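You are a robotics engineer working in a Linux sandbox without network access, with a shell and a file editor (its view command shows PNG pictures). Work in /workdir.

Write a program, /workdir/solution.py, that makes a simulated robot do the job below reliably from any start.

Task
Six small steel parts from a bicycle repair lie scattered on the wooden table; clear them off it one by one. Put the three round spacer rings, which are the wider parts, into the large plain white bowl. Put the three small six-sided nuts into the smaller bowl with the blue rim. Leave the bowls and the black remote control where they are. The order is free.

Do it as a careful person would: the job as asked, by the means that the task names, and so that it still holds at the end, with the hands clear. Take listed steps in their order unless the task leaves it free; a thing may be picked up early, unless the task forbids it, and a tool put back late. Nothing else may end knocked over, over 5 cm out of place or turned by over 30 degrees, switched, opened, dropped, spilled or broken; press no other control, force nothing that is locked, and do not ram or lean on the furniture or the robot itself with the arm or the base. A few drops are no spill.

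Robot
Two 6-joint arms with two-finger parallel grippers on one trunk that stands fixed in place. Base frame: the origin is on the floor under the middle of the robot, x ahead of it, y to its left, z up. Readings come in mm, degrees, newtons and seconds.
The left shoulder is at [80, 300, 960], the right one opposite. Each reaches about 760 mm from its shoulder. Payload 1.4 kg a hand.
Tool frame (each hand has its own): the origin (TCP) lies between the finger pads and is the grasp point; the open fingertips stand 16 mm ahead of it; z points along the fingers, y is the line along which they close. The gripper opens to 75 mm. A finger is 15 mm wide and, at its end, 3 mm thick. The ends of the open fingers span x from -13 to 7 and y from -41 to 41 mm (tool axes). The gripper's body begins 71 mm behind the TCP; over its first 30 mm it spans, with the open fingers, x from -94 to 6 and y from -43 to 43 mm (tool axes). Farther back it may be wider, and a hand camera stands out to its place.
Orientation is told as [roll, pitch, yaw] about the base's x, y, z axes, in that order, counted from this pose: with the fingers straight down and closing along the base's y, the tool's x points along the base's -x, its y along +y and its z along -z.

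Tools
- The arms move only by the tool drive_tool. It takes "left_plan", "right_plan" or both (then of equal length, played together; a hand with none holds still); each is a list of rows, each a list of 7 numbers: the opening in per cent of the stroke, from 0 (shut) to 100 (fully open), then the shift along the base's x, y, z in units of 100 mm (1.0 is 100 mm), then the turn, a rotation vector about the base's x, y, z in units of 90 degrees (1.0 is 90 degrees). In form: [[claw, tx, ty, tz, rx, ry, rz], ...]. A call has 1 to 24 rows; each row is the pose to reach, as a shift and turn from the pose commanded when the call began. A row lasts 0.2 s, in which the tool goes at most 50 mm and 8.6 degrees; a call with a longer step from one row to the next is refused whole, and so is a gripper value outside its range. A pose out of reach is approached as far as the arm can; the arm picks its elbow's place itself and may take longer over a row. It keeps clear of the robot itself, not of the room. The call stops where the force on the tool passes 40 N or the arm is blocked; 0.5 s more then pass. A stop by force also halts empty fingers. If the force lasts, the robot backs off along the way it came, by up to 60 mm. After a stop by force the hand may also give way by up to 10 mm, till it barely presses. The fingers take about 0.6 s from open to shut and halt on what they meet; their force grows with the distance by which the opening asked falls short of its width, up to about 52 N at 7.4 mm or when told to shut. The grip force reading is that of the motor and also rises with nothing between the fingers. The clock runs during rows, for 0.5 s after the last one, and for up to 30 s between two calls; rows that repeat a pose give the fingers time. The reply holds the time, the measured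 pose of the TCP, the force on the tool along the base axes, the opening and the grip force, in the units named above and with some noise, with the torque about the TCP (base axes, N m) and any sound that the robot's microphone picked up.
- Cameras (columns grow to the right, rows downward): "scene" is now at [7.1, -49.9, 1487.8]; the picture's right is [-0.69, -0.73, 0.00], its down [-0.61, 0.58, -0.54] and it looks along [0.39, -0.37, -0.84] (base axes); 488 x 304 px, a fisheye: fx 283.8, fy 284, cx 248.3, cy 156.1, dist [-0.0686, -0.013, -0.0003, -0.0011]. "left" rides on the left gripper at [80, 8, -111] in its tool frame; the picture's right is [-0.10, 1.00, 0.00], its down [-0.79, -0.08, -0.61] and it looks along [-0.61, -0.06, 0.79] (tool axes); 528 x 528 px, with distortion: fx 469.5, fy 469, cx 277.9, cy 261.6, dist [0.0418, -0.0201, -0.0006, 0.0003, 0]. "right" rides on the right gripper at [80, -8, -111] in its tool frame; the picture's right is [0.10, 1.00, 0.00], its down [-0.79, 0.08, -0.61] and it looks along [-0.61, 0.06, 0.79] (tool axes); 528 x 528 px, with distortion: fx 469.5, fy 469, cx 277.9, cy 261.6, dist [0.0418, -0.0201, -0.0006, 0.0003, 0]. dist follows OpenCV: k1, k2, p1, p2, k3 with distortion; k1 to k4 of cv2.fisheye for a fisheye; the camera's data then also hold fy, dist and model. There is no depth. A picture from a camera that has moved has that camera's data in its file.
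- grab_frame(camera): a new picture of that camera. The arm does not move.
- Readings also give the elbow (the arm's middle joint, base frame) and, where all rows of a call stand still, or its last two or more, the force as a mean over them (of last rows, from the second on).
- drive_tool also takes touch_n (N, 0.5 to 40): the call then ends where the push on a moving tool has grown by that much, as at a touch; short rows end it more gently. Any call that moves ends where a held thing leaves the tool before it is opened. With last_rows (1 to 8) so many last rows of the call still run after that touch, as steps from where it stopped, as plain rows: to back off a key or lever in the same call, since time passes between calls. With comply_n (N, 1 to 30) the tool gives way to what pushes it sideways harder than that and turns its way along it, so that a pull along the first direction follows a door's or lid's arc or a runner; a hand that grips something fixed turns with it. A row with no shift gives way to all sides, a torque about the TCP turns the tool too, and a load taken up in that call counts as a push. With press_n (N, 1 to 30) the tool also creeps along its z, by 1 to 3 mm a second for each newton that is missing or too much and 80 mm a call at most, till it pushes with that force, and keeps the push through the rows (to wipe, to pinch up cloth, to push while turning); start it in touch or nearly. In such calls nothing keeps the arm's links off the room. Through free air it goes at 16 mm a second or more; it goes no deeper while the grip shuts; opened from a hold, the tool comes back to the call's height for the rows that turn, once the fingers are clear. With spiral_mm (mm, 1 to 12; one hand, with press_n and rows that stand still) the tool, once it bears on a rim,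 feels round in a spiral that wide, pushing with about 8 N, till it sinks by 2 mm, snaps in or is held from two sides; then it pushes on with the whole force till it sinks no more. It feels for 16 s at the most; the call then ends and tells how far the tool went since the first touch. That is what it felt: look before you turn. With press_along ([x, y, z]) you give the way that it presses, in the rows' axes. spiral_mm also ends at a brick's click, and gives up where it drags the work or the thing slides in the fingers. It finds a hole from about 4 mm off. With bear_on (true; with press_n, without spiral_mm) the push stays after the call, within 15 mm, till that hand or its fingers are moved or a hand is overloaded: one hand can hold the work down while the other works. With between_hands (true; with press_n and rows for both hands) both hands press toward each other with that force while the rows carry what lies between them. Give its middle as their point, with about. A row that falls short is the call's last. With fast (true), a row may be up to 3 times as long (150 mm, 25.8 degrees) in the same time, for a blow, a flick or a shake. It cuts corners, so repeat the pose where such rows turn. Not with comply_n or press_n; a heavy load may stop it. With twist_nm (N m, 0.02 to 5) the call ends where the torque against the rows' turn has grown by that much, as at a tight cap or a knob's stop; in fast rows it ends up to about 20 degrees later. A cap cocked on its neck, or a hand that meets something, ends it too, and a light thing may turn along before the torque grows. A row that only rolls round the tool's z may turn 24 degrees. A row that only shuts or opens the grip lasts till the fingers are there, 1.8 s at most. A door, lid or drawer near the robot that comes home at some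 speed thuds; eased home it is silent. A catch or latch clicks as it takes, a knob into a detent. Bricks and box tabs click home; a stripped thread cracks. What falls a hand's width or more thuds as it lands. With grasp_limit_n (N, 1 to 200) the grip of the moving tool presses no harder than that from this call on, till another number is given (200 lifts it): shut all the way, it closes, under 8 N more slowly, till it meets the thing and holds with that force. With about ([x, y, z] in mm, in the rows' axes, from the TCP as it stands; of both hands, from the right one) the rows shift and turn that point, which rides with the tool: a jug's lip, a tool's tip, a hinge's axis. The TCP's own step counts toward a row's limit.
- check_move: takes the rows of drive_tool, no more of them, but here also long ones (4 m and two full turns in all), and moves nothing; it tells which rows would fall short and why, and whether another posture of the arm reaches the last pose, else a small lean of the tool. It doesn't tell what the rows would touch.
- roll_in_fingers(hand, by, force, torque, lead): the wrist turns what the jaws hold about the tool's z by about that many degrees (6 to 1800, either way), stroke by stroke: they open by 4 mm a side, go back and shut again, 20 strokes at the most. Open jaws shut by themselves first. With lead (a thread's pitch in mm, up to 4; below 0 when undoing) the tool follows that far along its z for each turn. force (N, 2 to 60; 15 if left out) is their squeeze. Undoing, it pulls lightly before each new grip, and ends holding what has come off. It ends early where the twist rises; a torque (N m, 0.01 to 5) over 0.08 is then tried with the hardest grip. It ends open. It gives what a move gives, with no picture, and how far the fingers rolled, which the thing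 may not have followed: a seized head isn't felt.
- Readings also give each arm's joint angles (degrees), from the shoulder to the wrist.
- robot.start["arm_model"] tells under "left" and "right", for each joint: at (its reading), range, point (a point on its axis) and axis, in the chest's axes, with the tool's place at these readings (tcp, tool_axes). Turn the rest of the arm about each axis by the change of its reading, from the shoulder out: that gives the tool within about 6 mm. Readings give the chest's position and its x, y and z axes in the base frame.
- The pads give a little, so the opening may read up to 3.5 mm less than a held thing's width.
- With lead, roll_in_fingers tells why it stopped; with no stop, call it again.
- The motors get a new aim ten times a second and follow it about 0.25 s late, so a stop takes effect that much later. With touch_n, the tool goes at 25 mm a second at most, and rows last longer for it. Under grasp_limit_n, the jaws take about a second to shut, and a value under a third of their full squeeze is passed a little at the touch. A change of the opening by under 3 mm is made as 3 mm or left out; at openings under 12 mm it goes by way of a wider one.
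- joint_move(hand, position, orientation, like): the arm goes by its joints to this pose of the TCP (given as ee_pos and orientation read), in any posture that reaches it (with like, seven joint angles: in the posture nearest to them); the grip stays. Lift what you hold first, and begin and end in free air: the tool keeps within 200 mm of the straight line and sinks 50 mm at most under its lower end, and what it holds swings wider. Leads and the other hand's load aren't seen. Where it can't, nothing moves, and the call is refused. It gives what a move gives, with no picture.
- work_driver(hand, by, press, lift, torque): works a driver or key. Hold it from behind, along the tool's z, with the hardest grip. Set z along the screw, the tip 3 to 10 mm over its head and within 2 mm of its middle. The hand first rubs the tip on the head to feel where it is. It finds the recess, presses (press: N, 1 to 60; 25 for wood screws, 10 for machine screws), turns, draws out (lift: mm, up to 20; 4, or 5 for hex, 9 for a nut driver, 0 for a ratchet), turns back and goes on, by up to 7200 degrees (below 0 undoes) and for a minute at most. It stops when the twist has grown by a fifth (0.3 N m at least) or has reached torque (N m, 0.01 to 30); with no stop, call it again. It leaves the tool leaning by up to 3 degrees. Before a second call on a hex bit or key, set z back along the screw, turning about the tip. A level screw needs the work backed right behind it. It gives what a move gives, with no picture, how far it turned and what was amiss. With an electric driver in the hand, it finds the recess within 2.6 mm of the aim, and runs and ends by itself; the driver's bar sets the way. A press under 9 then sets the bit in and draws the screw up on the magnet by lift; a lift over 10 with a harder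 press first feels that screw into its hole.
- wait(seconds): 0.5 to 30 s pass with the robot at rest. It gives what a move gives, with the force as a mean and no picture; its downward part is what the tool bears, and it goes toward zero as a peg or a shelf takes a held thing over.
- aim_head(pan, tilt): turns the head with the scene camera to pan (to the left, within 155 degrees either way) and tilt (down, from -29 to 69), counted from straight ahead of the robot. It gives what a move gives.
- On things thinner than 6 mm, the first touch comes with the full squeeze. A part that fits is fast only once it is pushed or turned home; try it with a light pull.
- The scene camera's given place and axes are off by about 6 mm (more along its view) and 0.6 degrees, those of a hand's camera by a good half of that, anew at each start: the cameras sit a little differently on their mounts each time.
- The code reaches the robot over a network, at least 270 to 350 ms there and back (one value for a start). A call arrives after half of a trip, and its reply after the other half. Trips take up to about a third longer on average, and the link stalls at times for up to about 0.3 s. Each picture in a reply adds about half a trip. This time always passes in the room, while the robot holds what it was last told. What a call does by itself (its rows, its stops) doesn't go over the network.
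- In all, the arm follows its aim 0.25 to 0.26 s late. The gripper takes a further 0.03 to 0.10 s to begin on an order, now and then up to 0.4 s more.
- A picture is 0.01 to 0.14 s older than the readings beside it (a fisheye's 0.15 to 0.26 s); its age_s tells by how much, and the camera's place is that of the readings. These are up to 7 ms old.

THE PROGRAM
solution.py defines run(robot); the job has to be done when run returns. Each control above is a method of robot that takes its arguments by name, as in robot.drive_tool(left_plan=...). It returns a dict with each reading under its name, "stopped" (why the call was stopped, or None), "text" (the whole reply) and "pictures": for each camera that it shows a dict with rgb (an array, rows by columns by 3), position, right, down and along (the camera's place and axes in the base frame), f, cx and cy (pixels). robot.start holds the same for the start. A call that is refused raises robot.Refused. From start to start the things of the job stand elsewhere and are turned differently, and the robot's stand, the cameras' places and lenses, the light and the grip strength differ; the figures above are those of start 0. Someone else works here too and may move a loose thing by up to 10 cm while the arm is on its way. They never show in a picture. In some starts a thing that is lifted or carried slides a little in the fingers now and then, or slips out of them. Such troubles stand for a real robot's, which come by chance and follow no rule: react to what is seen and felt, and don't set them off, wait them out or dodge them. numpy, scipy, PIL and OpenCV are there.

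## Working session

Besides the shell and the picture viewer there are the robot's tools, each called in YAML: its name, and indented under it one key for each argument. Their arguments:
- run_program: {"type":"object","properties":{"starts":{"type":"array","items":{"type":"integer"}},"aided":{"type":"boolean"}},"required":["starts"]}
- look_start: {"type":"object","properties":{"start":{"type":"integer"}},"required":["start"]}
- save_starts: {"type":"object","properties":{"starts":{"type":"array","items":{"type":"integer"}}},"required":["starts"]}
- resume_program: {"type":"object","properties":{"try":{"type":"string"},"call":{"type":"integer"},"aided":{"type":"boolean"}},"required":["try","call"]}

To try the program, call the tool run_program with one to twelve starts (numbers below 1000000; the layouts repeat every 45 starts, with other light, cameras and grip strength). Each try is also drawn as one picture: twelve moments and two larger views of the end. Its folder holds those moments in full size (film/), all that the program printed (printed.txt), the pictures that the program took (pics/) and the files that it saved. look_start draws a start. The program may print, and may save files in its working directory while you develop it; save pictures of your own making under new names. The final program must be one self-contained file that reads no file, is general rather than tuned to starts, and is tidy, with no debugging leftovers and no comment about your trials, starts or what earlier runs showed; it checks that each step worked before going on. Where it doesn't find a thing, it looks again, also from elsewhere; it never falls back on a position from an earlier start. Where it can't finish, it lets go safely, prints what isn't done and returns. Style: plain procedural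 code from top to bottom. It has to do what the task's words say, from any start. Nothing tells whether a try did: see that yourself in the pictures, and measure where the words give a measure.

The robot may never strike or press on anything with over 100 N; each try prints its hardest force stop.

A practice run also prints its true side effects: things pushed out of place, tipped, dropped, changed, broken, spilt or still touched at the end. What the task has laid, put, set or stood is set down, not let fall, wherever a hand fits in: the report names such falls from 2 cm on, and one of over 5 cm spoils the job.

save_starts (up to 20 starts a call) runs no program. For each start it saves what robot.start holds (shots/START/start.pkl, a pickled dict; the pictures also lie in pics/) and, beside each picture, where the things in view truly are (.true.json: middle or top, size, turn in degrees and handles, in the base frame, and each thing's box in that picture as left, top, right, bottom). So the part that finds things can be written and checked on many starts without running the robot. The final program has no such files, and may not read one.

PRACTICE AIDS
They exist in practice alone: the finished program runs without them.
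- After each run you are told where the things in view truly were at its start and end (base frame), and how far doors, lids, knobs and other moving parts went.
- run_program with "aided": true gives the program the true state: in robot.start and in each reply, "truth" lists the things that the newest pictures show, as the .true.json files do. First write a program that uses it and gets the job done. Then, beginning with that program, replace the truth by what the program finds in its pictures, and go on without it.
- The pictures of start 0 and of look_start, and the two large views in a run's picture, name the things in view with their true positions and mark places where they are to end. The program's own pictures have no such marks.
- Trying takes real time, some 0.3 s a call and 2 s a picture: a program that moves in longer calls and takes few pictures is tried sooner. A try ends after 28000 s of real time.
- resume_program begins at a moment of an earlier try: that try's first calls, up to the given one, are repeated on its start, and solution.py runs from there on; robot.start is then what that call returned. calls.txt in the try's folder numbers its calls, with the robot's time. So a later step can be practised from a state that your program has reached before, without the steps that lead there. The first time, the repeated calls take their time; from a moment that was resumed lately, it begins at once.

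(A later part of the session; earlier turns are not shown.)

View /workdir/view/show.png

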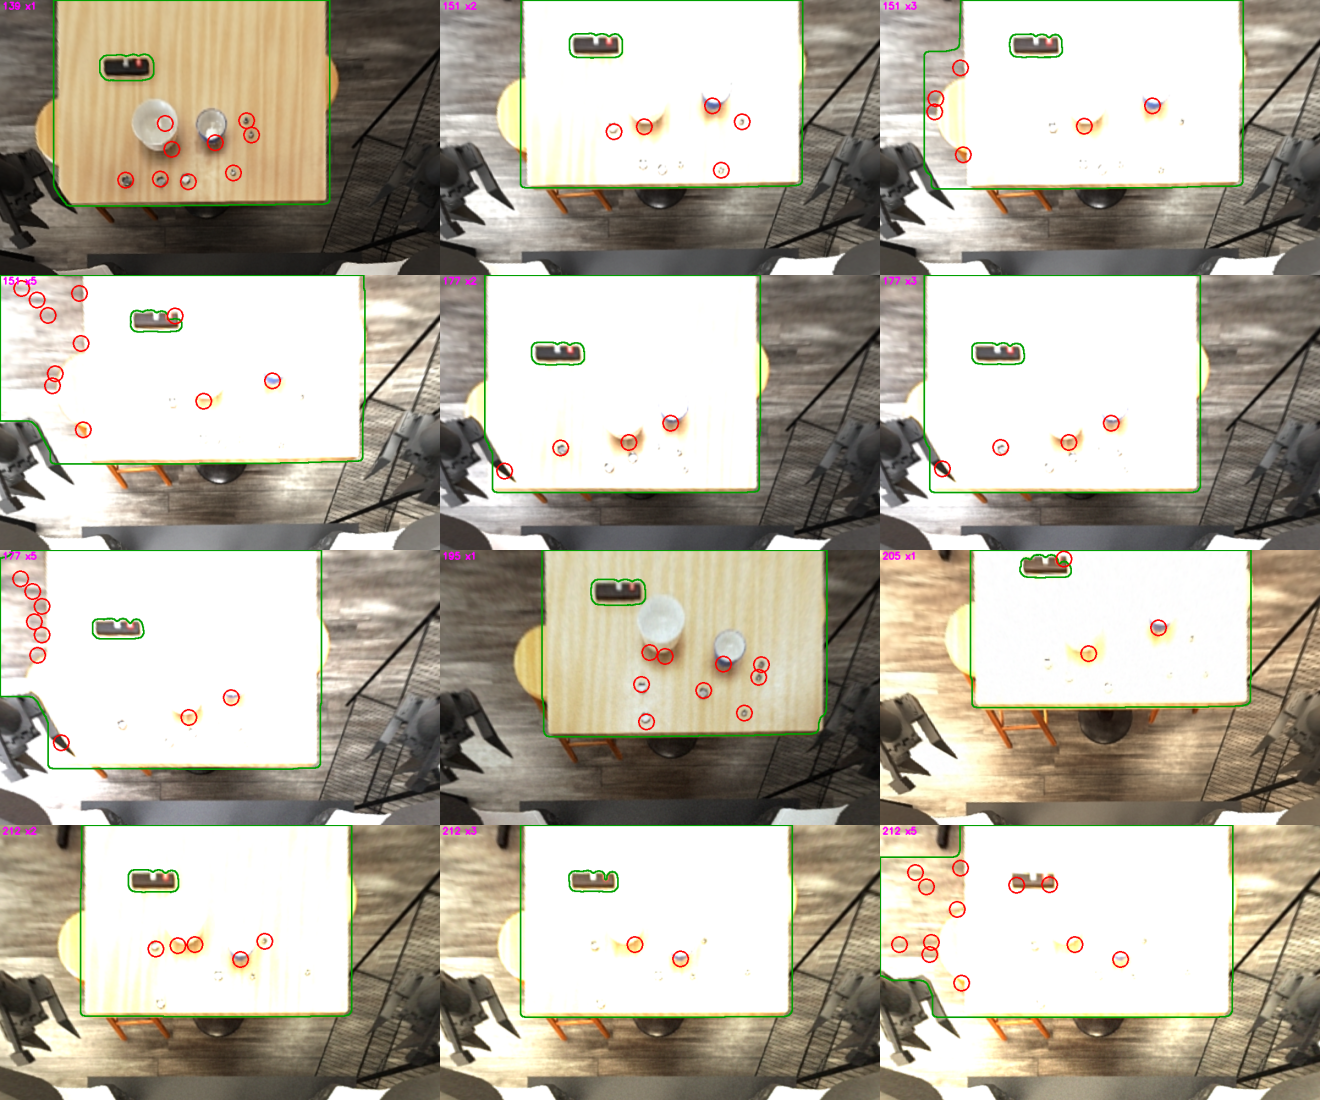

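```bash
cd /workdir; ls; ls dev dev/src; wc -l dev/src/*.py; cat dev/src/10_head.py dev/src/20_geom.py dev/src/25_arm.py dev/src/30_cam.py
```

```text
__pycache__
dev
pics
runs
shots
solution.py
start0
view
dev:
005_start0.obs
005_start14.obs
005_start26.obs
010_start25.res
010_start36.res
012_start22.res
012_start25.res
012_start3.res
012_start6.res
an1.py
an2.py
an3.py
base.py
build.sh
cache
cam.py
collect.py
ed.py
exp1.py
inject.py
kin.py
layouts.py
lib.py
logproxy.py
nt.sh
old_scene.py
reach.py
src
src_013
src_016
t_burn.py
t_cache.py
t_calls.py
t_end.py
t_exp1.py
t_far.py
t_find.py
t_lag.py
t_last.py
t_miss.py
t_model.py
t_moves.py
t_plan.py
t_replay.py
t_res.py
t_res2.py
t_res3.py
t_res4.py
t_scene.py
t_show.py
t_tip.py
tips.py
vis.py

dev/src:
10_head.py
20_geom.py
25_arm.py
30_cam.py
40_find.py
42_head.py
45_calib.py
50_move.py
60_plan.py
70_job.py
   31 dev/src/10_head.py
   38 dev/src/20_geom.py
  115 dev/src/25_arm.py
   50 dev/src/30_cam.py
  140 dev/src/40_find.py
   54 dev/src/42_head.py
  159 dev/src/45_calib.py
  106 dev/src/50_move.py
  154 dev/src/60_plan.py
  246 dev/src/70_job.py
 1093 total
"""Clears three spacer rings and three nuts off a table, each kind into its bowl.

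The head camera finds the things roughly. The hand cameras find them exactly, and their
pictures also calibrate the arms, whose readings are some millimetres and degrees off.
Lengths are in mm and angles in degrees; places are in the base frame.
"""
from types import SimpleNamespace as Record

import cv2
import numpy as np
from scipy import ndimage
from scipy.optimize import minimize
from scipy.spatial.transform import Rotation

# ---------------------------------------------------------------- the things of the job

PARTS = ("ring", "nut")
BOWLS = ("blue bowl", "white bowl")
BOWL_FOR = {"ring": "white bowl", "nut": "blue bowl"}
PARTS_OF_A_KIND = 3

TABLE = 760.0  # height of the table top
HEIGHT = {"ring": 10.0, "nut": 8.0, "white bowl": 71.0, "blue bowl": 51.0}
RADIUS = {"ring": 17.0, "nut": 10.2, "white bowl": 75.0, "blue bowl": 52.0}
WIDTH = {"ring": 34.0, "nut": 22.0}  # at the widest
REMOTE_HEIGHT = 28.0

# Distances from a thing's middle, and its height over the table at each, as seen from above.
PROFILE = {"ring": ([0, 17.5], [10, 10]), "nut": ([0, 11.5], [8, 8]),
           "white bowl": ([33, 50, 61, 68, 71, 76], [8, 16, 30, 48, 71, 71]),
           "blue bowl": ([23, 36, 43, 47, 48, 53], [7, 13, 23, 36, 51, 51])}


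# ---------------------------------------------------------------- geometry

def turn(vector):
    """Rotation matrices from rotation vectors."""
    vector = np.asarray(vector, float)
    flat = Rotation.from_rotvec(vector.reshape(-1, 3), degrees=True).as_matrix()
    return flat.reshape(vector.shape[:-1] + (3, 3))


def turn_vector(matrix):
    return Rotation.from_matrix(matrix).as_rotvec(degrees=True)


def apply(matrix, vector):
    return np.einsum("...ij,...j->...i", matrix, vector)


def length(vector):
    return np.linalg.norm(vector, axis=-1)


def bearing(vector):
    return np.degrees(np.arctan2(vector[..., 1], vector[..., 0]))


def direction(angle):
    return np.stack([np.cos(np.radians(angle)), np.sin(np.radians(angle))], -1)


def at_height(xy, z):
    xy = np.asarray(xy, float)
    return np.concatenate([xy, np.broadcast_to(z, xy.shape[:-1])[..., None]], -1)


def combinations(*choices):
    return [grid.ravel().astype(float) for grid in np.meshgrid(*choices, indexing="ij")]


# ---------------------------------------------------------------- the model of an arm

JOINTS = [0, 1, 3, 4, 5, 6]  # the third of the seven listed joints does not move
FINGERS_DOWN = np.diag([-1.0, 1.0, -1.0])
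PARKED = np.array([-28.0, -10.0, 104.0, 86.0, 90.0, 0.0])  # folded beside the trunk
READY = np.array([0.0, 35.0, 85.0, 45.0, 90.0, 0.0])
STROKE = 75.0
PAD = np.array([0.0, 0.0, 11.0])  # where the fingers meet a part, in the tool's axes
TIP = np.array([6.6, 0.0, 16.0])  # the fingertips' lowest edge

# With its elbow nearly straight an arm moves sloppily and reads its friction as a large force.
ELBOW = 2
BENT, STRETCHED = 40.0, 22.0  # the least elbow angle: as a rule, and where reach demands it

# How far an arm's readings may be off: the zeros of six joints, the sag of three,
# the camera's shift and turn on its mount, and the whole arm's shift and lean against the table.
ERROR_SIZES = np.array([0.7, 1, 1, 2, 2, 2] + [0.6] * 3 + [3.5] * 3 + [0.4] * 3 + [6, 6, 2] + [0.7] * 2)
LEAN_ABOUT = np.array([500.0, 0.0, TABLE])
NO_ERRORS = np.zeros(len(ERROR_SIZES))


def tool_axes(heading, tilt):
    """The tool with level fingertips that lean forward by tilt, towards heading."""
    return turn(np.multiply.outer(heading, [0, 0, 1])) @ turn(np.multiply.outer(tilt, [0, -1, 0])) @ FINGERS_DOWN


def read_pose(reply, side):
    axes = Rotation.from_euler("xyz", reply[side + "_orientation"], degrees=True).as_matrix() @ FINGERS_DOWN
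    return np.array(reply[side + "_ee_pos"], float), axes


def make_arm(start, index, side):
    model = {key: np.array(value, float) for key, value in start["arm_model"][side].items()}
    chest, axis = np.array(start["chest position"]), model["axis"][JOINTS]
    limits = model["range"][JOINTS] + [2, -2]
    place, axes = read_pose(start, side)
    camera = make_view(start["pictures"][side])
    return Record(
        index=index, side=side, zero=model["at"][JOINTS], axis=axis / length(axis)[:, None], limits=limits,
        point=model["point"][JOINTS] + chest, tcp=model["tcp"] + chest,
        axes=Rotation.from_matrix(model["tool_axes"].T).as_matrix(),
        camera_place=(camera.place - place) @ axes, camera_axes=axes.T @ camera.axes,
        joints=model["at"][JOINTS], command=model["at"][JOINTS], width=start[side + "_width"],
        opening=STROKE, errors=NO_ERRORS, views=0, linked=False)


def reach_to(arm, spots):
    """How far spots of the table lie from an arm's shoulder, seen from above."""
    return length(spots - arm.point[0, :2])


def heading_to(arm, spot):
    return bearing(spot - arm.point[0, :2])


def chain(arm, joints):
    """The tool's place and axes, then each joint's axis and a point on it."""
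    rotation = np.broadcast_to(np.eye(3), joints.shape[:-1] + (3, 3))
    shift, axes, points = 0.0, [], []
    for index, (axis, point) in enumerate(zip(arm.axis, arm.point)):
        axes.append(rotation @ axis)
        points.append(rotation @ point + shift)
        rotation = rotation @ turn(np.multiply.outer(joints[..., index] - arm.zero[index], axis))
        shift = points[-1] - rotation @ point
    return rotation @ arm.tcp + shift, rotation @ arm.axes, np.stack(axes, -2), np.stack(points, -2)


def true_chain(arm, joints, errors):
    """The same for an arm whose readings are off by these errors."""
    points = chain(arm, joints)[3]
    bent = joints + errors[..., :6]
    bent[..., 1:4] += errors[..., 6:9] * length((points[..., 5:, :] - points[..., 1:4, :])[..., :2]) / 500
    place, axes, *rest = chain(arm, bent)
    lean = turn(at_height(errors[..., 18:], 0.0))
    return apply(lean, place - LEAN_ABOUT) + LEAN_ABOUT + errors[..., 15:18], lean @ axes, *rest


def true_pose(arm, joints):
    return true_chain(arm, joints, arm.errors)[:2]


def camera_pose(arm, place, axes, errors):
    return (place + apply(axes, arm.camera_place + errors[..., 9:12]),
            axes @ turn(errors[..., 12:15]) @ arm.camera_axes)


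def solve_joints(arm, place, axes, seed, errors, limits):
    """Joint angles that bring the tool as near as it gets to poses, and by how much it misses."""
    joints = np.broadcast_to(seed, place.shape[:-1] + (6,))
    for _ in range(20):
        at, at_axes, axis, point = true_chain(arm, joints, errors)
        miss = np.concatenate([place - at, 3 * turn_vector(axes @ at_axes.swapaxes(-1, -2))], -1)
        slopes = np.concatenate([np.radians(np.cross(axis, at[..., None, :] - point)), 3 * axis], -1)
        pull = apply(slopes, miss)
        slopes[((joints <= limits[:, 0]) & (pull < 0)) | ((joints >= limits[:, 1]) & (pull > 0))] = 0
        normal = slopes @ slopes.swapaxes(-1, -2) + np.multiply.outer(0.005 + 0.04 * length(miss), np.eye(6))
        step = np.linalg.solve(normal, apply(slopes, miss)[..., None])[..., 0]
        joints = np.clip(joints + step / np.maximum(np.abs(step).max(-1, keepdims=True) / 25, 1), *limits.T)
    return joints, length(miss)


def joints_for(arm, place, axes, seed=None, elbow=BENT):
    """What the joints have to read for the tool to be truly at these poses, and the miss."""
    if seed is None:
        seed = READY + np.multiply.outer(heading_to(arm, place[..., :2]) * arm.axis[0, 2], np.eye(6)[0])
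    limits = arm.limits.copy()
    limits[ELBOW, 0] = elbow
    return solve_joints(arm, place, axes, seed, arm.errors, limits)


def joints_read(arm, place, axes, seed):
    """The joint angles behind a pose that the robot has read; poses come with finer digits."""
    return solve_joints(arm, place, axes, seed, NO_ERRORS, arm.limits + [-2, 2])[0]


# ---------------------------------------------------------------- cameras

def make_view(picture):
    """A picture and its camera. Wood has warmth; steel and china have next to none."""
    rgb = cv2.GaussianBlur(np.asarray(picture["rgb"], np.float32), (0, 0), 0.6)
    value = rgb.max(2)
    warmth = np.log((0.6 * rgb[..., 0] + 0.4 * rgb[..., 1] + 12) / (rgb[..., 2] + 12))
    brightness = np.percentile(value, 90)
    patches = ndimage.label(value < 0.42 * brightness)[0]
    gripper = np.isin(patches, patches[-1]) & (patches > 0)
    return Record(
        value=value, whiteness=rgb.min(2), free=~ndimage.binary_dilation(gripper, iterations=4),
        warmth=warmth, light=np.log(rgb.mean(2) + 25), brightness=brightness,
        wood_warmth=np.percentile(warmth[value > 0.5 * brightness], 80),
        place=np.array(picture["position"], float),
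        axes=Rotation.from_matrix(np.array([picture["right"], picture["down"], picture["along"]]).T).as_matrix(),
        focal=np.array([picture["f"], picture.get("fy", picture["f"])], float),
        centre=np.array([picture["cx"], picture["cy"]], float),
        dist=np.array(picture.get("dist", [0.0] * 5), float), fisheye=picture.get("model") == "fisheye")


def project(view, points):
    """Pixels at which points appear."""
    seen = (np.asarray(points, float) - view.place) @ view.axes
    flat = seen[..., :2] / np.maximum(seen[..., 2:], 1.0)
    square = flat[..., :1] ** 2 + flat[..., 1:] ** 2 + 1e-12
    if view.fisheye:
        angle = np.arctan(np.sqrt(square))
        stretch = angle * np.polyval([*view.dist[3::-1], 1], angle ** 2) / np.sqrt(square)
    else:
        stretch = np.polyval([view.dist[1], view.dist[0], 1], np.minimum(square, 1.2))
    return view.centre + view.focal * flat * stretch


def sample(image, pixels):
    """An image's values at rows and columns of pixels; NaN outside the picture."""
    pixels = np.clip(pixels, -50, 5000).astype(np.float32)
    return cv2.remap(np.asarray(image, np.float32), pixels, None, cv2.INTER_LINEAR,
                     borderMode=cv2.BORDER_CONSTANT, borderValue=(np.nan,) * 4)


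def sight_lines(view, pixels):
    """Lines of sight through pixels, in the camera's axes."""
    flat = (np.asarray(pixels, float) - view.centre) / view.focal
    for _ in range(8):
        flat = flat + (pixels - project(view, view.place + at_height(flat, 1.0) @ view.axes.T * 100)) / view.focal
    lines = at_height(flat, 1.0)
    return lines / length(lines)[..., None]
```

```bash
cd /workdir; cat dev/src/40_find.py dev/src/42_head.py
```

```text
# ---------------------------------------------------------------- finding things in a picture

SIGHT_RANGE = 520.0  # how far off a hand camera still makes out a part

# The edge by which a thing is found: its radius, and how much warmer the colour is outside it.
EDGE_RADIUS = {"ring": 17.0, "nut": 9.5, "white bowl": 75.0, "blue bowl": 49.0}
EDGE_STEP = {"ring": 0.05, "nut": 0.05, "white bowl": 0.025, "blue bowl": -0.05}

# How well an edge has to match and what share of it has to show; it takes more to believe in a new thing.
LEAST = {"ring": Record(score=0.7, share=0.7, new_score=0.82, new_share=0.9),
         "nut": Record(score=0.7, share=0.7, new_score=0.82, new_share=0.9),
         "white bowl": Record(score=0.5, share=0.4, new_score=0.55, new_share=0.7),
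         "blue bowl": Record(score=0.75, share=0.4, new_score=0.9, new_share=0.7)}


def outline(kind, yaw, count):
    """Points of the edge that shows best: a part's top face, a bowl's rim. Yaw is a flat's normal."""
    angle = (np.arange(count) + 0.5) * 360 / count
    radius = EDGE_RADIUS[kind] / (np.cos(np.radians(angle % 60 - 30)) if kind == "nut" else np.ones(count))
    return radius[:, None] * direction(angle + yaw - 30)


def edge_slopes(view, blur):
    """Slopes of warmth and light along columns and rows; NaN on the gripper."""
    slopes = [ndimage.gaussian_filter(image, blur, order) * np.hypot(blur, 1)
              for image in (view.warmth, view.light) for order in ((0, 1), (1, 0))]
    return np.where(view.free[..., None], np.stack(slopes, -1), np.nan).astype(np.float32)


def outline_match(view, slopes, kind, outlines, softness=1.0):
    """How well outlines follow edges with warmer ground outside, and the share of each in view."""
    pixels = project(view, at_height(outlines, TABLE + HEIGHT[kind]))
    along = np.roll(pixels, -1, 1) - np.roll(pixels, 1, 1)
    along /= length(along)[..., None] + 1e-9
    outward = along[..., ::-1] * [-1, 1]
    found = sample(slopes, pixels) / softness
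    warmer = (found[..., :2] * outward).sum(-1)
    across, lengthwise = (np.abs((found[..., 2:] * way).sum(-1)) for way in (outward, along))
    evidence = np.tanh(warmer / EDGE_STEP[kind]) + 0.5 * (np.tanh(across / 0.1) - np.tanh(lengthwise / 0.1))
    share = np.isfinite(evidence).mean(-1)
    return np.nan_to_num(evidence).mean(-1) / np.maximum(share, 0.45), share


def fit_outline(view, slopes, kind, near, size):
    """Fits place, size and yaw of one thing, starting near it."""
    def match(values, softness):
        points = values[:2] + values[2] * outline(kind, values[3], 120)
        return [value[0] for value in outline_match(view, slopes, kind, points[None], softness)]

    def misfit(values):
        return -match(values, 2.5)[0]

    yaws = range(0, 60, 10) if kind == "nut" else [0]
    start = min((np.r_[near, size * factor, yaw] for factor in (0.96, 1, 1.04) for yaw in yaws), key=misfit)
    simplex = start + np.vstack([np.zeros(4), np.diag([1.0, 1.0, 0.02, 6.0])])
    best = minimize(misfit, start, method="Nelder-Mead",
                    options={"initial_simplex": simplex, "xatol": 0.1, "fatol": 1e-3, "maxfev": 250}).x
    score, share = match(best, 1.0)
    return Record(kind=kind, place=best[:2], size=best[2], yaw=best[3], score=score, share=share)


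def rough_outlines(view, slopes, kind, slack):
    """Places and sizes, best first, at which a round outline fits. Slack is the doubt about size."""
    stride, beyond, spacing = (3, 0, 0.14) if kind in PARTS else (6, 90, 0.05)
    rows, columns = view.value.shape
    pixels = np.stack(np.meshgrid(np.arange(-beyond, columns + beyond, stride),
                                  np.arange(-beyond, rows + beyond, stride)), -1)
    lines = sight_lines(view, pixels) @ view.axes.T
    distance = (TABLE + HEIGHT[kind] - view.place[2]) / np.minimum(lines[..., 2], -1e-6)
    places = view.place[:2] + distance[..., None] * lines[..., :2]
    near = (distance > 0) & (distance < SIGHT_RANGE) & (lines[..., 2] < -0.28)
    if not near.any():
        return []
    sizes = np.exp(spacing * np.arange(-int(slack / spacing), int(slack / spacing) + 1))
    score = np.zeros(sizes.shape + near.shape)
    for layer, size in zip(score, sizes):
        layer[near] = outline_match(view, slopes, kind, places[near, None] + size * outline(kind, 0, 18))[0]
    peaks = np.argwhere((score == ndimage.maximum_filter(score, (1, 7, 7))) & (score > 0.35))
    peaks = peaks[np.argsort(-score[tuple(peaks.T)])]
    return [(places[row, column], sizes[layer]) for layer, row, column in peaks]


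def colours_fit(view, kind, place, size):
    """A bowl is bright and pale inside; a part has wood around it."""
    spread = RADIUS[kind] + 7 if kind in PARTS else 0.7 * RADIUS[kind]
    pixels = project(view, at_height(place + size * spread * direction(np.arange(0, 360, 10)), TABLE + HEIGHT[kind]))
    free, value, warmth = (sample(image, pixels[None])[0] for image in (view.free, view.value, view.warmth))
    coloured = warmth > 0 if kind in PARTS else warmth < max(0.8 * view.wood_warmth, 0.1)
    good = (free > 0.5) & (value > 0.4 * view.brightness) & coloured
    return good.sum() > 0.6 * max((free > 0.5).sum(), 25 if kind in PARTS else 10)


def hides(view, thing, kind, place, rim=0.0):
    """Whether a thing lies in the way from the camera to the top of another of this kind."""
    top = at_height(place, TABLE + HEIGHT[kind])
    heights = TABLE + HEIGHT[thing.kind] * np.array([0.5, 0.75, 1.0])
    passed = view.place + np.outer((heights - view.place[2]) / (top[2] - view.place[2]), top - view.place)
    return (length(passed[:, :2] - thing.place) < (RADIUS[thing.kind] + rim) * np.array([0.9, 0.97, 1])).any()


def find_things(view, kinds, slack, bowls):
    """Fits of all things of these kinds that a hand camera shows, apart from the known bowls' contents."""
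    coarse, fine = edge_slopes(view, 1.8 if kinds is PARTS else 3.0), edge_slopes(view, 1.0)
    found = []
    for kind in kinds:
        others = [bowl for bowl in bowls if bowl.kind != kind]
        fits = []
        for place, size in rough_outlines(view, coarse, kind, slack):
            hidden = any(hides(view, thing, kind, place) for thing in others + found)
            if len(fits) < (8 if kind in PARTS else 3) and not hidden and colours_fit(view, kind, place, size):
                fits.append(fit_outline(view, fine, kind, place, size))
        for fit in sorted(fits, key=lambda fit: -fit.score):
            least = LEAST[kind]
            right_size = np.exp(-slack - 0.07) < fit.size < np.exp(slack + 0.07)
            sound = fit.score > least.score and fit.share > least.share and right_size
            fit.certain = fit.score > least.new_score and fit.share > least.new_share
            second_bowl = kind in BOWLS and any(other.kind == kind for other in found)
            if sound and not second_bowl and not any(hides(view, other, kind, fit.place) for other in found):
                found.append(fit)
    return found


def find_fingertip(view, guess):
    """The pixel of a dark fingertip that points up in the picture, against a bright ground."""
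    column, row = np.round(guess).astype(int)
    box = view.value[max(row - 35, 0):row + 55, max(column - 40, 0):column + 40]
    if box.shape != (90, 80):
        return None
    dark, bright = np.percentile(box[60:], 10), np.median(box[:20])
    patches = ndimage.label(box < (dark + bright) / 2)[0]
    lowest = patches[-1][patches[-1] > 0]
    if bright < dark + 70 or not len(lowest):
        return None
    finger = patches == np.bincount(lowest).argmax()
    top = np.argmax(finger.sum(1) >= 3)
    if not 3 <= top <= 65 or finger[top + 2].sum() > 16 or finger[top + 14].sum() > 30:
        return None
    return np.array([column - 40 + np.nonzero(finger[top + 1:top + 5])[1].mean(), row - 35 + top - 0.5])


# ---------------------------------------------------------------- the map of the table

CELL = 2.0
CELLS = np.stack(np.meshgrid(np.arange(100, 1100, CELL), np.arange(-800, 800, CELL), indexing="ij"), -1)


def disc(radius):
    size = 2 * round(radius / CELL) + 1
    return cv2.getStructuringElement(cv2.MORPH_ELLIPSE, (size, size))


def map_value(chart, places):
    index = np.rint((places[..., :2] - CELLS[0, 0]) / CELL).astype(int)
    return chart[np.clip(index[..., 0], 0, chart.shape[0] - 1), np.clip(index[..., 1], 0, chart.shape[1] - 1)]


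def on_map(view, image):
    return np.nan_to_num(sample(image, project(view, at_height(CELLS, TABLE + 5))))


def is_table(world, places):
    return map_value(world.table, places) & ~map_value(world.remote, places)


def largest_patch(mask):
    patches = ndimage.label(mask)[0]
    return ((patches == np.bincount(patches[patches > 0], minlength=1).argmax()) & mask).astype(np.uint8)


def map_table(world, view):
    """Maps the table and the remote control on it. Overexposure can turn the table's wood white."""
    value, whiteness, warmth = (on_map(view, image) for image in (view.value, view.whiteness, view.warmth))
    wood = (whiteness > 0.68 * np.percentile(whiteness, 85)) & ((warmth > 0.03) | (whiteness > 240))
    wood = cv2.morphologyEx(wood.astype(np.uint8), cv2.MORPH_OPEN, disc(8))
    wood = cv2.morphologyEx(largest_patch(wood > 0), cv2.MORPH_CLOSE, disc(36))
    table = ndimage.binary_fill_holes(wood).astype(np.uint8)
    table = cv2.morphologyEx(table, cv2.MORPH_OPEN, np.ones((201, 201), np.uint8), borderValue=0)
    inner = cv2.erode(table, disc(10), borderValue=0) > 0
    black = (inner & (value < 0.5 * np.percentile(value, 85))).astype(np.uint8)
    remote = largest_patch(cv2.morphologyEx(black, cv2.MORPH_CLOSE, disc(20)) > 0)
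    world.table = cv2.dilate(table, disc(16)) > 0
    world.remote = cv2.dilate(remote * (remote.sum() * CELL ** 2 > 4000), disc(16)) > 0
    return inner & ~world.remote


def odd_spots(view, ground):
    """Spots that are darker or colder than the ground around them."""
    oddness = 0.0
    for image, weight in ((on_map(view, view.light), 1.0), (on_map(view, view.warmth), 0.5)):
        oddness += weight * (cv2.morphologyEx(image * ground, cv2.MORPH_CLOSE, disc(24)) - image) * ground
    oddness = cv2.GaussianBlur(oddness, (0, 0), 8 / CELL)
    return CELLS[(oddness == cv2.dilate(oddness, disc(30))) & (oddness > 0.125)], oddness
```

```bash
cd /workdir; cat dev/src/70_job.py
```

```text
# ---------------------------------------------------------------- looking around

def look_at(world, arms, spot, **wishes):
    """Looks at a spot with whichever of these arms sees it best."""
    plan = min((plan_view(arm, spot, **wishes) for arm in arms), key=lambda plan: plan.cost)
    return np.isfinite(plan.cost) and swing_to(world, plan.arm, plan.joints) and look(world, plan.arm)


def overview(world):
    """Spots at which the head camera sees something, with the arms out of its way."""
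    for arm in world.arms:
        park(world, arm)
    return read_overview(world, make_view(world.robot.grab_frame(camera="scene")["pictures"]["scene"]))


def first_views(world, arm, spots):
    """Looks at the nearest parts from several sides, so that the calibration can begin."""
    wishes = [dict(aside=-30, distance=340), dict(aside=30), dict(lean=25)]
    for spot in sorted(spots, key=lambda spot: reach_to(arm, spot)):
        before = -1
        while before < arm.views < FIRST_VIEWS:
            before = arm.views
            look_at(world, [arm], spot, **wishes[arm.views])


def inspect(world, spots):
    """Looks closely at each spot that no known thing accounts for, then at and around the bowls with both arms."""
    for spot in spots:
        if not any(length(spot - thing.place) < RADIUS[thing.kind] + 25 for thing in on_table(world, *BOWLS, *PARTS)):
            look_at(world, world.arms, spot, height=20)
    for arm in world.arms:
        for bowl in known_bowls(world):
            if world.delivered or arm.side not in bowl.seen_by:
                look_at(world, [arm], bowl.place, height=HEIGHT[bowl.kind])


def sweep(world):
    """Searches the table within reach with the hand cameras, beginning behind the bowls."""
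    spots = [bowl.place + (RADIUS[bowl.kind] + 40) * direction(bearing(bowl.place) + swing)
             for bowl in known_bowls(world) for swing in (-50, 50)]
    spots += [spot for spot in CELLS[30::60, 40::80].swapaxes(0, 1).reshape(-1, 2) if is_table(world, spot)
              and min(reach_to(arm, spot) for arm in world.arms) < 720]
    for spot in spots:
        if all_found(world):
            break
        look_at(world, world.arms, spot, distance=360)


def all_found(world):
    return all(on_table(world, BOWL_FOR[kind]) and
               len(on_table(world, kind)) + world.delivered.count(kind) >= PARTS_OF_A_KIND for kind in PARTS)


# ---------------------------------------------------------------- moving one part

def holds(arm, kind):
    return arm.opening == 0 and WIDTH[kind] - 9 < arm.width < WIDTH[kind] + 2


def let_go(world, arm, kind):
    """Opens the fingers a little wider than a part. True once they are clear of it."""
    for _ in range(3):
        set_opening(world, arm, WIDTH[kind] + LET_GO)
        if arm.width > WIDTH[kind] + 2:
            return True
    return False


def grip_place_by_touch(arm, part, grasp_axes):
    """The tool's place for a grip, with the fingertips down on the table, and how high they seem to hover.

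    The table is that much higher than reckoned, so the part lies that much nearer along its line of sight.
    """
    place, axes = true_pose(arm, arm.joints)
    camera = camera_pose(arm, place, axes, arm.errors)[0]
    hover = max((place + axes @ TIP)[2] - TABLE, 0.0)
    spot = part.place + (camera[:2] - part.place) * hover / (camera[2] - TABLE - HEIGHT[part.kind])
    return grip_place(spot, grasp_axes) + [0, 0, hover], hover


def pick(world, arm, part):
    """Comes down on a part in stages, looking at each. Returns the grasp if the part is held."""
    grasp = plan_grasp(world, arm, part)
    if not np.isfinite(grasp.cost):
        return None
    arm.opening = grasp.opening
    for heights, step, elbow in (((100, 55), 35, BENT), ((14,), 15, STRETCHED)):
        poses = [(grip_place(part.place, grasp.axes) + [0, 0, height], grasp.axes) for height in heights]
        arrived = glide(world, arm, poses, step, elbow)
        look(world, arm)
        if not (arrived and part.present):
            return None
    goal = grip_place(part.place, grasp.axes)
    glide(world, arm, [(goal, grasp.axes)], 6, STRETCHED)
    for slack in (2.0, 2.5, 3.0, 3.5):
        settle(world, arm, goal - [0, 0, 1.5], grasp.axes, 1.8)
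        look(world, arm)
        goal, hover = grip_place_by_touch(arm, part, grasp.axes)
        if not part.present or hover > 6:
            return None
        missing = length((goal - true_pose(arm, arm.joints)[0])[:2])
        if missing < slack and hover < 2 * slack - 2.5:
            set_opening(world, arm, 0.0)
            return grasp if holds(arm, part.kind) else None
        if missing > 3:  # too far to slide on the table
            glide(world, arm, [(goal + [0, 0, 14], grasp.axes)], 6, STRETCHED)
            glide(world, arm, [(goal, grasp.axes)], 6, STRETCHED)
    return None


def carry(world, arm, kind, grasp, goal):
    """Takes a held part to a pose, or as low over it as is safe. False if it is lost on the way."""
    start, start_axes = true_pose(arm, arm.command)
    corners = np.array(plan_route(world, arm, kind, start[:2], goal.place[:2]))
    marks = np.r_[0, np.cumsum(length(np.diff(corners, axis=0)) + 1e-6)]
    swing = turn_vector(goal.axes @ start_axes.T)
    share = np.linspace(0, 1, int(max(marks[-1] / 28, length(swing) / 5.5)) + 2)
    xy = np.column_stack([np.interp(share * marks[-1], marks, values) for values in corners.T])
    axes = turn(np.outer(share, swing)) @ start_axes
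    points = np.vstack([part_points(kind, grasp.axes), hand_points(arm, WIDTH[kind])])
    heights = np.full(len(share), lowest_height(relief(world), 24, xy, axes, points).max() + 16)
    heights = np.maximum(heights, start[2] + share * (goal.place[2] - start[2]))
    return glide(world, arm, zip(at_height(xy, heights), axes), 35) and holds(arm, kind)


def approach_bowl(world, arm, kind, grasp):
    """Carries a part to its bowl and makes sure where that stands. Returns the release."""
    release = plan_drop_off(world, arm, kind, grasp.axes)
    if not np.isfinite(release.cost):
        return None
    wishes = [dict(distance=260), dict(distance=340, aside=30), dict(distance=380, aside=-30)]
    for wish in wishes if release.tilt > 35 else [None] + wishes:  # a steep hand sees the rim from over the release
        bowl = bowl_for(world, kind)
        goal = plan_view(arm, bowl.place, HEIGHT[bowl.kind], **wish) if wish else release
        if not (np.isfinite(goal.cost) and carry(world, arm, kind, grasp, goal)):
            return None
        view = look(world, arm)
        if bowl_for(world, kind).seen_in is view:
            release = plan_drop_off(world, arm, kind, grasp.axes)
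            if not np.isfinite(release.cost):
                return None
            there = length(release.place[:2] - goal.place[:2]) < 15
            return release if there or carry(world, arm, kind, grasp, release) else None
    return None


def set_down(world, arm, kind, release):
    """Lowers a held part and lets go if it has come low enough. True if it was let go there."""
    glide(world, arm, [(at_height(release.place[:2], true_pose(arm, arm.command)[0][2]), release.axes)])
    above = true_pose(arm, arm.command)
    glide(world, arm, [(release.place, release.axes)], 12, STRETCHED)
    if not holds(arm, kind):
        return False
    missing = settle(world, arm, release.place, release.axes, 2.5)
    there = holds(arm, kind) and length(missing) < 12 and release.over_table - missing[2] < HIGHEST_RELEASE
    released = there and let_go(world, arm, kind)
    glide(world, arm, [above], 15, STRETCHED)
    return released


def choose_arm(world, part):
    """The arm that best takes a part: one that also reaches its bowl, else one that can pass it on."""
    grasps = [plan_grasp(world, arm, part) for arm in world.arms]
    axes = [grasp.axes if np.isfinite(grasp.cost) else tool_axes(0.0, 12.0) for grasp in grasps]
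    releases = np.array([plan_drop_off(world, arm, part.kind, each).cost for arm, each in zip(world.arms, axes)])
    costs = [grasp.cost for grasp in grasps] + 2 * np.minimum(releases, 200 + releases.min())
    return world.arms[costs.argmin()] if np.isfinite(costs.min()) else None


def bring(world, arm, part, grasp):
    """Puts a held part into its bowl, else on the table for another try. True if it is in the bowl."""
    kind = part.kind
    release = approach_bowl(world, arm, kind, grasp)
    if release and set_down(world, arm, kind, release):
        return True
    if not holds(arm, kind):  # it has slipped out
        return False
    for spot in (meeting_spot(world), part.place, part.place):
        release = plan_release(world, arm, kind, grasp.axes, spot, 3.0)
        if holds(arm, kind) and np.isfinite(release.cost) and carry(world, arm, kind, grasp, release):
            set_down(world, arm, kind, release)
    return False


def deliver(world, part):
    """One try at a part. True if it is in its bowl."""
    arm = choose_arm(world, part)
    part.tries += 1
    if arm is None:
        return False
    grasp = look_at(world, [arm], part.place) and part.present and pick(world, arm, part)
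    part.present &= not grasp
    done = bool(grasp) and bring(world, arm, part, grasp)
    if done:
        world.delivered.append(part.kind)
    if arm.opening == 0:
        let_go(world, arm, part.kind)
    rise(world, arm, TABLE + 100)
    arm.opening = STROKE
    return done


# ---------------------------------------------------------------- the job

def next_part(world):
    parts = [part for part in on_table(world, *PARTS) if part.tries < 3 and len(on_table(world, *BOWLS)) == 2]
    return min(parts, key=lambda part: (part.tries, part.kind, part.place[0]), default=None)


def report(world):
    for kind in PARTS:
        seen = len(on_table(world, kind))
        unseen = max(PARTS_OF_A_KIND - world.delivered.count(kind) - seen, 0)
        if bowl_for(world, kind) is None:
            print(f"Not done: the {BOWL_FOR[kind]} was not found.")
        if seen or unseen:
            print(f"Not done: of the {kind}s, {seen} still lie on the table and {unseen} could not be found.")
        else:
            print(f"The {kind}s are in the {BOWL_FOR[kind]}.")


def run(robot):
    world = Record(robot=robot, things=[], sightings=[], delivered=[],
                   arms=[make_arm(robot.start, index, side) for index, side in enumerate(("right", "left"))])
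    robot.aim_head(pan=0, tilt=55)
    spots = overview(world)
    for arm in world.arms:
        first_views(world, arm, spots)
    tries, sweeps = 20, 2
    while tries:
        inspect(world, spots)
        if sweeps and next_part(world) is None and not all_found(world):
            sweeps -= 1
            sweep(world)
        if next_part(world) is None:
            break
        while tries and next_part(world) is not None:
            tries -= 1
            if not deliver(world, next_part(world)):
                break
        spots = overview(world)
    for arm in world.arms:
        park(world, arm)
    report(world)
```

```bash
cd /workdir; cat dev/src/45_calib.py dev/src/50_move.py
```

```text
# ---------------------------------------------------------------- calibration
# Every sighting of a thing or a fingertip gives three linear equations in the errors of
# the arm that saw it and in the thing's place. All of them are solved together.

FIRST_VIEWS = 3  # views of parts that an arm needs before its places are trusted


def make_sighting(arm, view, line, distance, depth_doubt, point, in_tool):
    """Equations which say that a point, of the room or the tool, lies on a line of sight."""
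    trials = arm.errors + np.vstack([NO_ERRORS, np.diag(0.1 * ERROR_SIZES)])
    place, axes = true_chain(arm, view.joints, trials)[:2]
    camera, camera_axes = camera_pose(arm, place, axes, trials)
    depth = np.outer(line, line)
    weight = (np.eye(3) - depth) / (0.5 + 0.0015 * distance) + depth / (depth_doubt * distance)
    target = place + axes @ point if in_tool else point
    miss = (apply(camera_axes.swapaxes(1, 2), target - camera) - distance * line) @ weight
    by_errors = (miss[1:] - miss[0]).T / (0.1 * ERROR_SIZES)
    by_place = (0 if in_tool else 1) * weight @ camera_axes[0].T[:, :2]
    return Record(arm=arm, thing=None, by_errors=by_errors, by_place=by_place, trust=1.0,
                  value=by_errors @ arm.errors + by_place @ point[:2] - miss[0])


def equations(world, sighting, thing):
    """A sighting's three rows in the whole system."""
    count = len(ERROR_SIZES)
    rows = np.zeros((3, 2 * count + 2 * len(world.things)))
    rows[:, sighting.arm.index * count:][:, :count] = sighting.by_errors
    if thing is not None:
        rows[:, 2 * count + 2 * thing.index:][:, :2] = sighting.by_place
    return rows


def calibrate(world):
    """Least squares over all sightings, with less trust in those that disagree."""
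    rows = np.array([equations(world, sighting, sighting.thing) for sighting in world.sightings])
    values = np.array([sighting.value for sighting in world.sightings])
    trust = np.array([sighting.trust for sighting in world.sightings])
    prior = np.diag(np.r_[ERROR_SIZES ** -2, ERROR_SIZES ** -2, np.full(2 * len(world.things), 1e-9)])
    for _ in range(5):
        weighted = (rows * trust[:, None, None]).reshape(-1, len(prior))
        world.doubt = np.linalg.inv(prior + weighted.T @ rows.reshape(-1, len(prior)))
        world.unknowns = world.doubt @ weighted.T @ values.ravel()
        trust = 1 / (1 + (length(rows @ world.unknowns - values) / 3) ** 2)
    errors, places = np.split(world.unknowns, [2 * len(ERROR_SIZES)])
    for arm, value in zip(world.arms, errors.reshape(2, -1)):
        arm.errors = value
    for thing, value in zip(world.things, places.reshape(-1, 2)):
        thing.place = value
    for sighting, value in zip(world.sightings, trust):
        sighting.trust = value


def surprise(world, sighting, thing):
    """By how many standard deviations a sighting misses a known thing."""
    rows = equations(world, sighting, thing)
    miss = rows @ world.unknowns - sighting.value
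    return np.sqrt(miss @ np.linalg.solve(np.eye(3) + rows @ world.doubt @ rows.T, miss))


def place_camera(arm, view):
    view.place, view.axes = camera_pose(arm, *true_pose(arm, view.joints), arm.errors)


def note_fingertips(world, arm, view):
    place, axes = true_pose(arm, view.joints)
    for side in (-1, 1) if arm.width > 14 else ():
        tip = np.array([6.6, side * (arm.width / 2 + 1.5), 13.7])
        pixel = find_fingertip(view, project(view, place + axes @ tip))
        if pixel is not None:
            distance = length(tip - arm.camera_place)
            world.sightings.append(make_sighting(arm, view, sight_lines(view, pixel), distance, 1.0, tip, True))
            calibrate(world)


def cover_held_part(arm, view):
    place, axes = true_pose(arm, view.joints)
    column, row = project(view, place + axes @ PAD)
    radius = view.focal[0] * (arm.width / 2 + 7) / length(PAD - arm.camera_place)
    rows, columns = np.indices(view.free.shape)
    view.free &= np.hypot(rows - row, columns - column) > radius


def note_things(world, arm, view, fits):
    """Enters what a picture shows: as a known thing where one fits, else as a new one."""
    waiting = []
    for fit in fits:
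        top = at_height(fit.place, TABLE + HEIGHT[fit.kind])
        seen = (top - view.place) @ view.axes / fit.size
        depth_doubt = (0.05 if fit.kind in PARTS else 0.012) / fit.share ** 2
        waiting.append((fit, make_sighting(arm, view, seen / length(seen), length(seen), depth_doubt, top, False)))
    while waiting:
        pairs = [(surprise(world, sighting, thing), index, thing)
                 for index, (fit, sighting) in enumerate(waiting) for thing in on_table(world, fit.kind)
                 if thing.seen_in is not view and (arm.linked or thing.kind in BOWLS or arm.side in thing.seen_by)]
        size, index, thing = min(pairs, key=lambda pair: pair[0], default=(np.inf, 0, None))
        fit, sighting = waiting.pop(index if size < 6 else 0)
        if size >= 6:
            if not fit.certain:
                continue
            for old in on_table(world, fit.kind):
                old.present = fit.kind in PARTS and (old.seen_in is view or length(old.place - fit.place) > 18)
            thing = Record(kind=fit.kind, index=len(world.things), present=True, seen_by=set(), tries=0)
            world.things.append(thing)
        sighting.thing, thing.yaw, thing.seen_in = thing, fit.yaw, view
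        thing.seen_by.add(arm.side)
        for each in world.arms:
            each.linked |= len(thing.seen_by) == 2
        world.sightings.append(sighting)
        calibrate(world)


def on_table(world, *kinds):
    return [thing for thing in world.things if thing.present and thing.kind in kinds]


def plainly_in_view(world, view, thing):
    """Whether a picture would surely show a thing if it still lay at its place."""
    edge = at_height(thing.place + (RADIUS[thing.kind] + 5) * direction(np.arange(0, 360, 15)),
                     TABLE + HEIGHT[thing.kind])
    way = edge.mean(0) - view.place
    covered = any(hides(view, bowl, thing.kind, thing.place, RADIUS[thing.kind] + 5)
                  for bowl in on_table(world, *BOWLS) if HEIGHT[bowl.kind] > HEIGHT[thing.kind])
    share = (sample(view.free, project(view, edge)[None]) > 0.5).mean()
    near_and_steep = length(way) < min(0.85 * SIGHT_RANGE, -2.2 * way[2])
    return share > (0.95 if thing.kind in PARTS else 0.8) and near_and_steep and not covered


def forget_missing(world, view):
    """Drops things that a picture should have shown, and parts that are only a glint under a bowl's rim."""
    for thing in on_table(world, *BOWLS, *PARTS):
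        thing.present = thing.seen_in is view or not plainly_in_view(world, view, thing)
    for bowl in on_table(world, *BOWLS):
        for part in on_table(world, *PARTS):
            part.present = length(part.place - bowl.place) > 0.9 * RADIUS[bowl.kind]


def look(world, arm):
    """Takes a picture with a hand camera and brings the calibration and the things up to date."""
    take_readings(arm, world.robot.wait(seconds=0.8))  # the hand swings for a moment after a move
    view = make_view(world.robot.grab_frame(camera=arm.side)["pictures"][arm.side])
    axes = view.axes @ arm.camera_axes.T
    view.joints = joints_read(arm, view.place - axes @ arm.camera_place, axes, arm.joints)
    place_camera(arm, view)
    if arm.opening:
        note_fingertips(world, arm, view)
    else:
        cover_held_part(arm, view)
    calibrated = arm.views >= FIRST_VIEWS
    for kinds in (BOWLS, PARTS) if calibrated else (PARTS,):
        place_camera(arm, view)
        fits = find_things(view, kinds, 0.06 if calibrated else 0.16, known_bowls(world))
        note_things(world, arm, view, [fit for fit in fits if is_table(world, fit.place)])
    place_camera(arm, view)
    if calibrated:
        forget_missing(world, view)
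    arm.views += any(thing.seen_in is view for thing in world.things)
    return view


# ---------------------------------------------------------------- moving

TRAVEL_HEIGHT = TABLE + 150  # a move by the joints may sink 50 mm and still clears the bowls
GRIP_FORCE = 20.0  # ample for these light parts, which a harder grip can squeeze out


def take_readings(arm, reply):
    seed = np.array(reply[arm.side + "_joint angles"])[JOINTS]
    arm.joints = joints_read(arm, *read_pose(reply, arm.side), seed)
    arm.width = reply[arm.side + "_width"]


def move(world, arm, goal, control, **arguments):
    """Calls a control that takes an arm to these joint angles. False if it is refused or stopped."""
    try:
        reply = control(**arguments)
    except world.robot.Refused:
        return False
    take_readings(arm, reply)
    arm.command = arm.joints if reply["stopped"] else goal
    return not reply["stopped"]


def drive_rows(world, arm, joints):
    """Commands postures, one a row, with the arm's present opening."""
    start, start_axes = chain(arm, arm.command)[:2]
    places, axes = chain(arm, joints)[:2]
    rows = np.column_stack([np.full(len(joints), 100 * arm.opening / STROKE),
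                            (places - start) / 100, turn_vector(axes @ start_axes.T) / 90])
    return move(world, arm, joints[-1], world.robot.drive_tool, grasp_limit_n=GRIP_FORCE,
                **{arm.side + "_plan": rows.tolist()})


def drive(world, arm, path):
    """Follows a path of postures, starting and ending gently. False if the robot stopped it."""
    false_alarms = 0
    while len(path):
        path = np.vstack([arm.command, path])
        marks = np.r_[0, np.cumsum(np.maximum(np.abs(np.diff(path, axis=0)).max(1) / 6, 1))]
        span = marks[-1] / np.ceil(marks[-1] / 16)
        time = np.linspace(0, 1, max(int(np.ceil(1.5 * span)), 4) + 1)[1:]
        steps = span * time ** 2 * (3 - 2 * time)
        if drive_rows(world, arm, np.column_stack([np.interp(steps, marks, angles) for angles in path.T])):
            path = path[marks > span + 1e-6]
        elif false_alarms < 3 and arm.joints[ELBOW] < BENT - 5 and arm.width > 10:
            false_alarms += 1
            path = path[min(length(chain(arm, path)[0] - chain(arm, arm.joints)[0]).argmin() + 1, len(path) - 1):]
        else:
            return False
    return True


def set_opening(world, arm, opening):
    arm.opening = opening
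    return drive_rows(world, arm, arm.command[None])


def glide(world, arm, poses, step=30.0, elbow=BENT):
    """Takes the tool along straight lines through true poses, or as near them as it gets."""
    start, start_axes = true_pose(arm, arm.command)
    path = [arm.command]
    for place, axes in poses:
        swing = turn_vector(axes @ start_axes.T)
        count = int(max(length(place - start) / step, length(swing) / 6)) + 1
        share = np.arange(1, count + 1)[:, None] / count
        line = start + share * (place - start), turn(share * swing) @ start_axes
        path.extend(joints_for(arm, *line, path[-1], elbow)[0])
        start, start_axes = place, axes
    return drive(world, arm, path[1:])


def settle(world, arm, place, axes, tolerance):
    """Takes up the joints' friction, which leaves each short of its aim. Returns what is still missing."""
    goal = joints_for(arm, place, axes, arm.joints, STRETCHED)[0]
    for _ in range(3):
        if length(place - true_pose(arm, arm.joints)[0]) < tolerance:
            break
        missing, lag = goal - arm.joints, arm.command - arm.joints
        lead = np.where(lag * missing > 0, np.minimum(np.abs(lag), 1.6), np.minimum(np.abs(lag) / 2, 0.4))
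        if not drive(world, arm, [np.where(np.abs(missing) > 0.05, goal + np.sign(missing) * lead, arm.command)]):
            break
    return place - true_pose(arm, arm.joints)[0]


def rise(world, arm, height):
    place, axes = true_pose(arm, arm.command)
    if place[2] < height - 5 or arm.width < arm.opening - 5:
        glide(world, arm, [(at_height(place[:2], max(height, place[2])), axes)])


def swing_to(world, arm, joints):
    """Goes up, then by the joints to a posture high over the table."""
    for other in world.arms:
        if other is not arm and not np.array_equal(joints, PARKED):
            park(world, other)
    rise(world, arm, TRAVEL_HEIGHT)
    place, axes = chain(arm, joints)[:2]
    orientation = Rotation.from_matrix(axes @ FINGERS_DOWN).as_euler("xyz", degrees=True)
    return move(world, arm, joints, world.robot.joint_move, hand=arm.side, position=place.tolist(),
                orientation=orientation.tolist(), like=np.insert(joints, 2, 0).tolist())


def park(world, arm):
    return np.array_equal(arm.command, PARKED) or swing_to(world, arm, PARKED)
```

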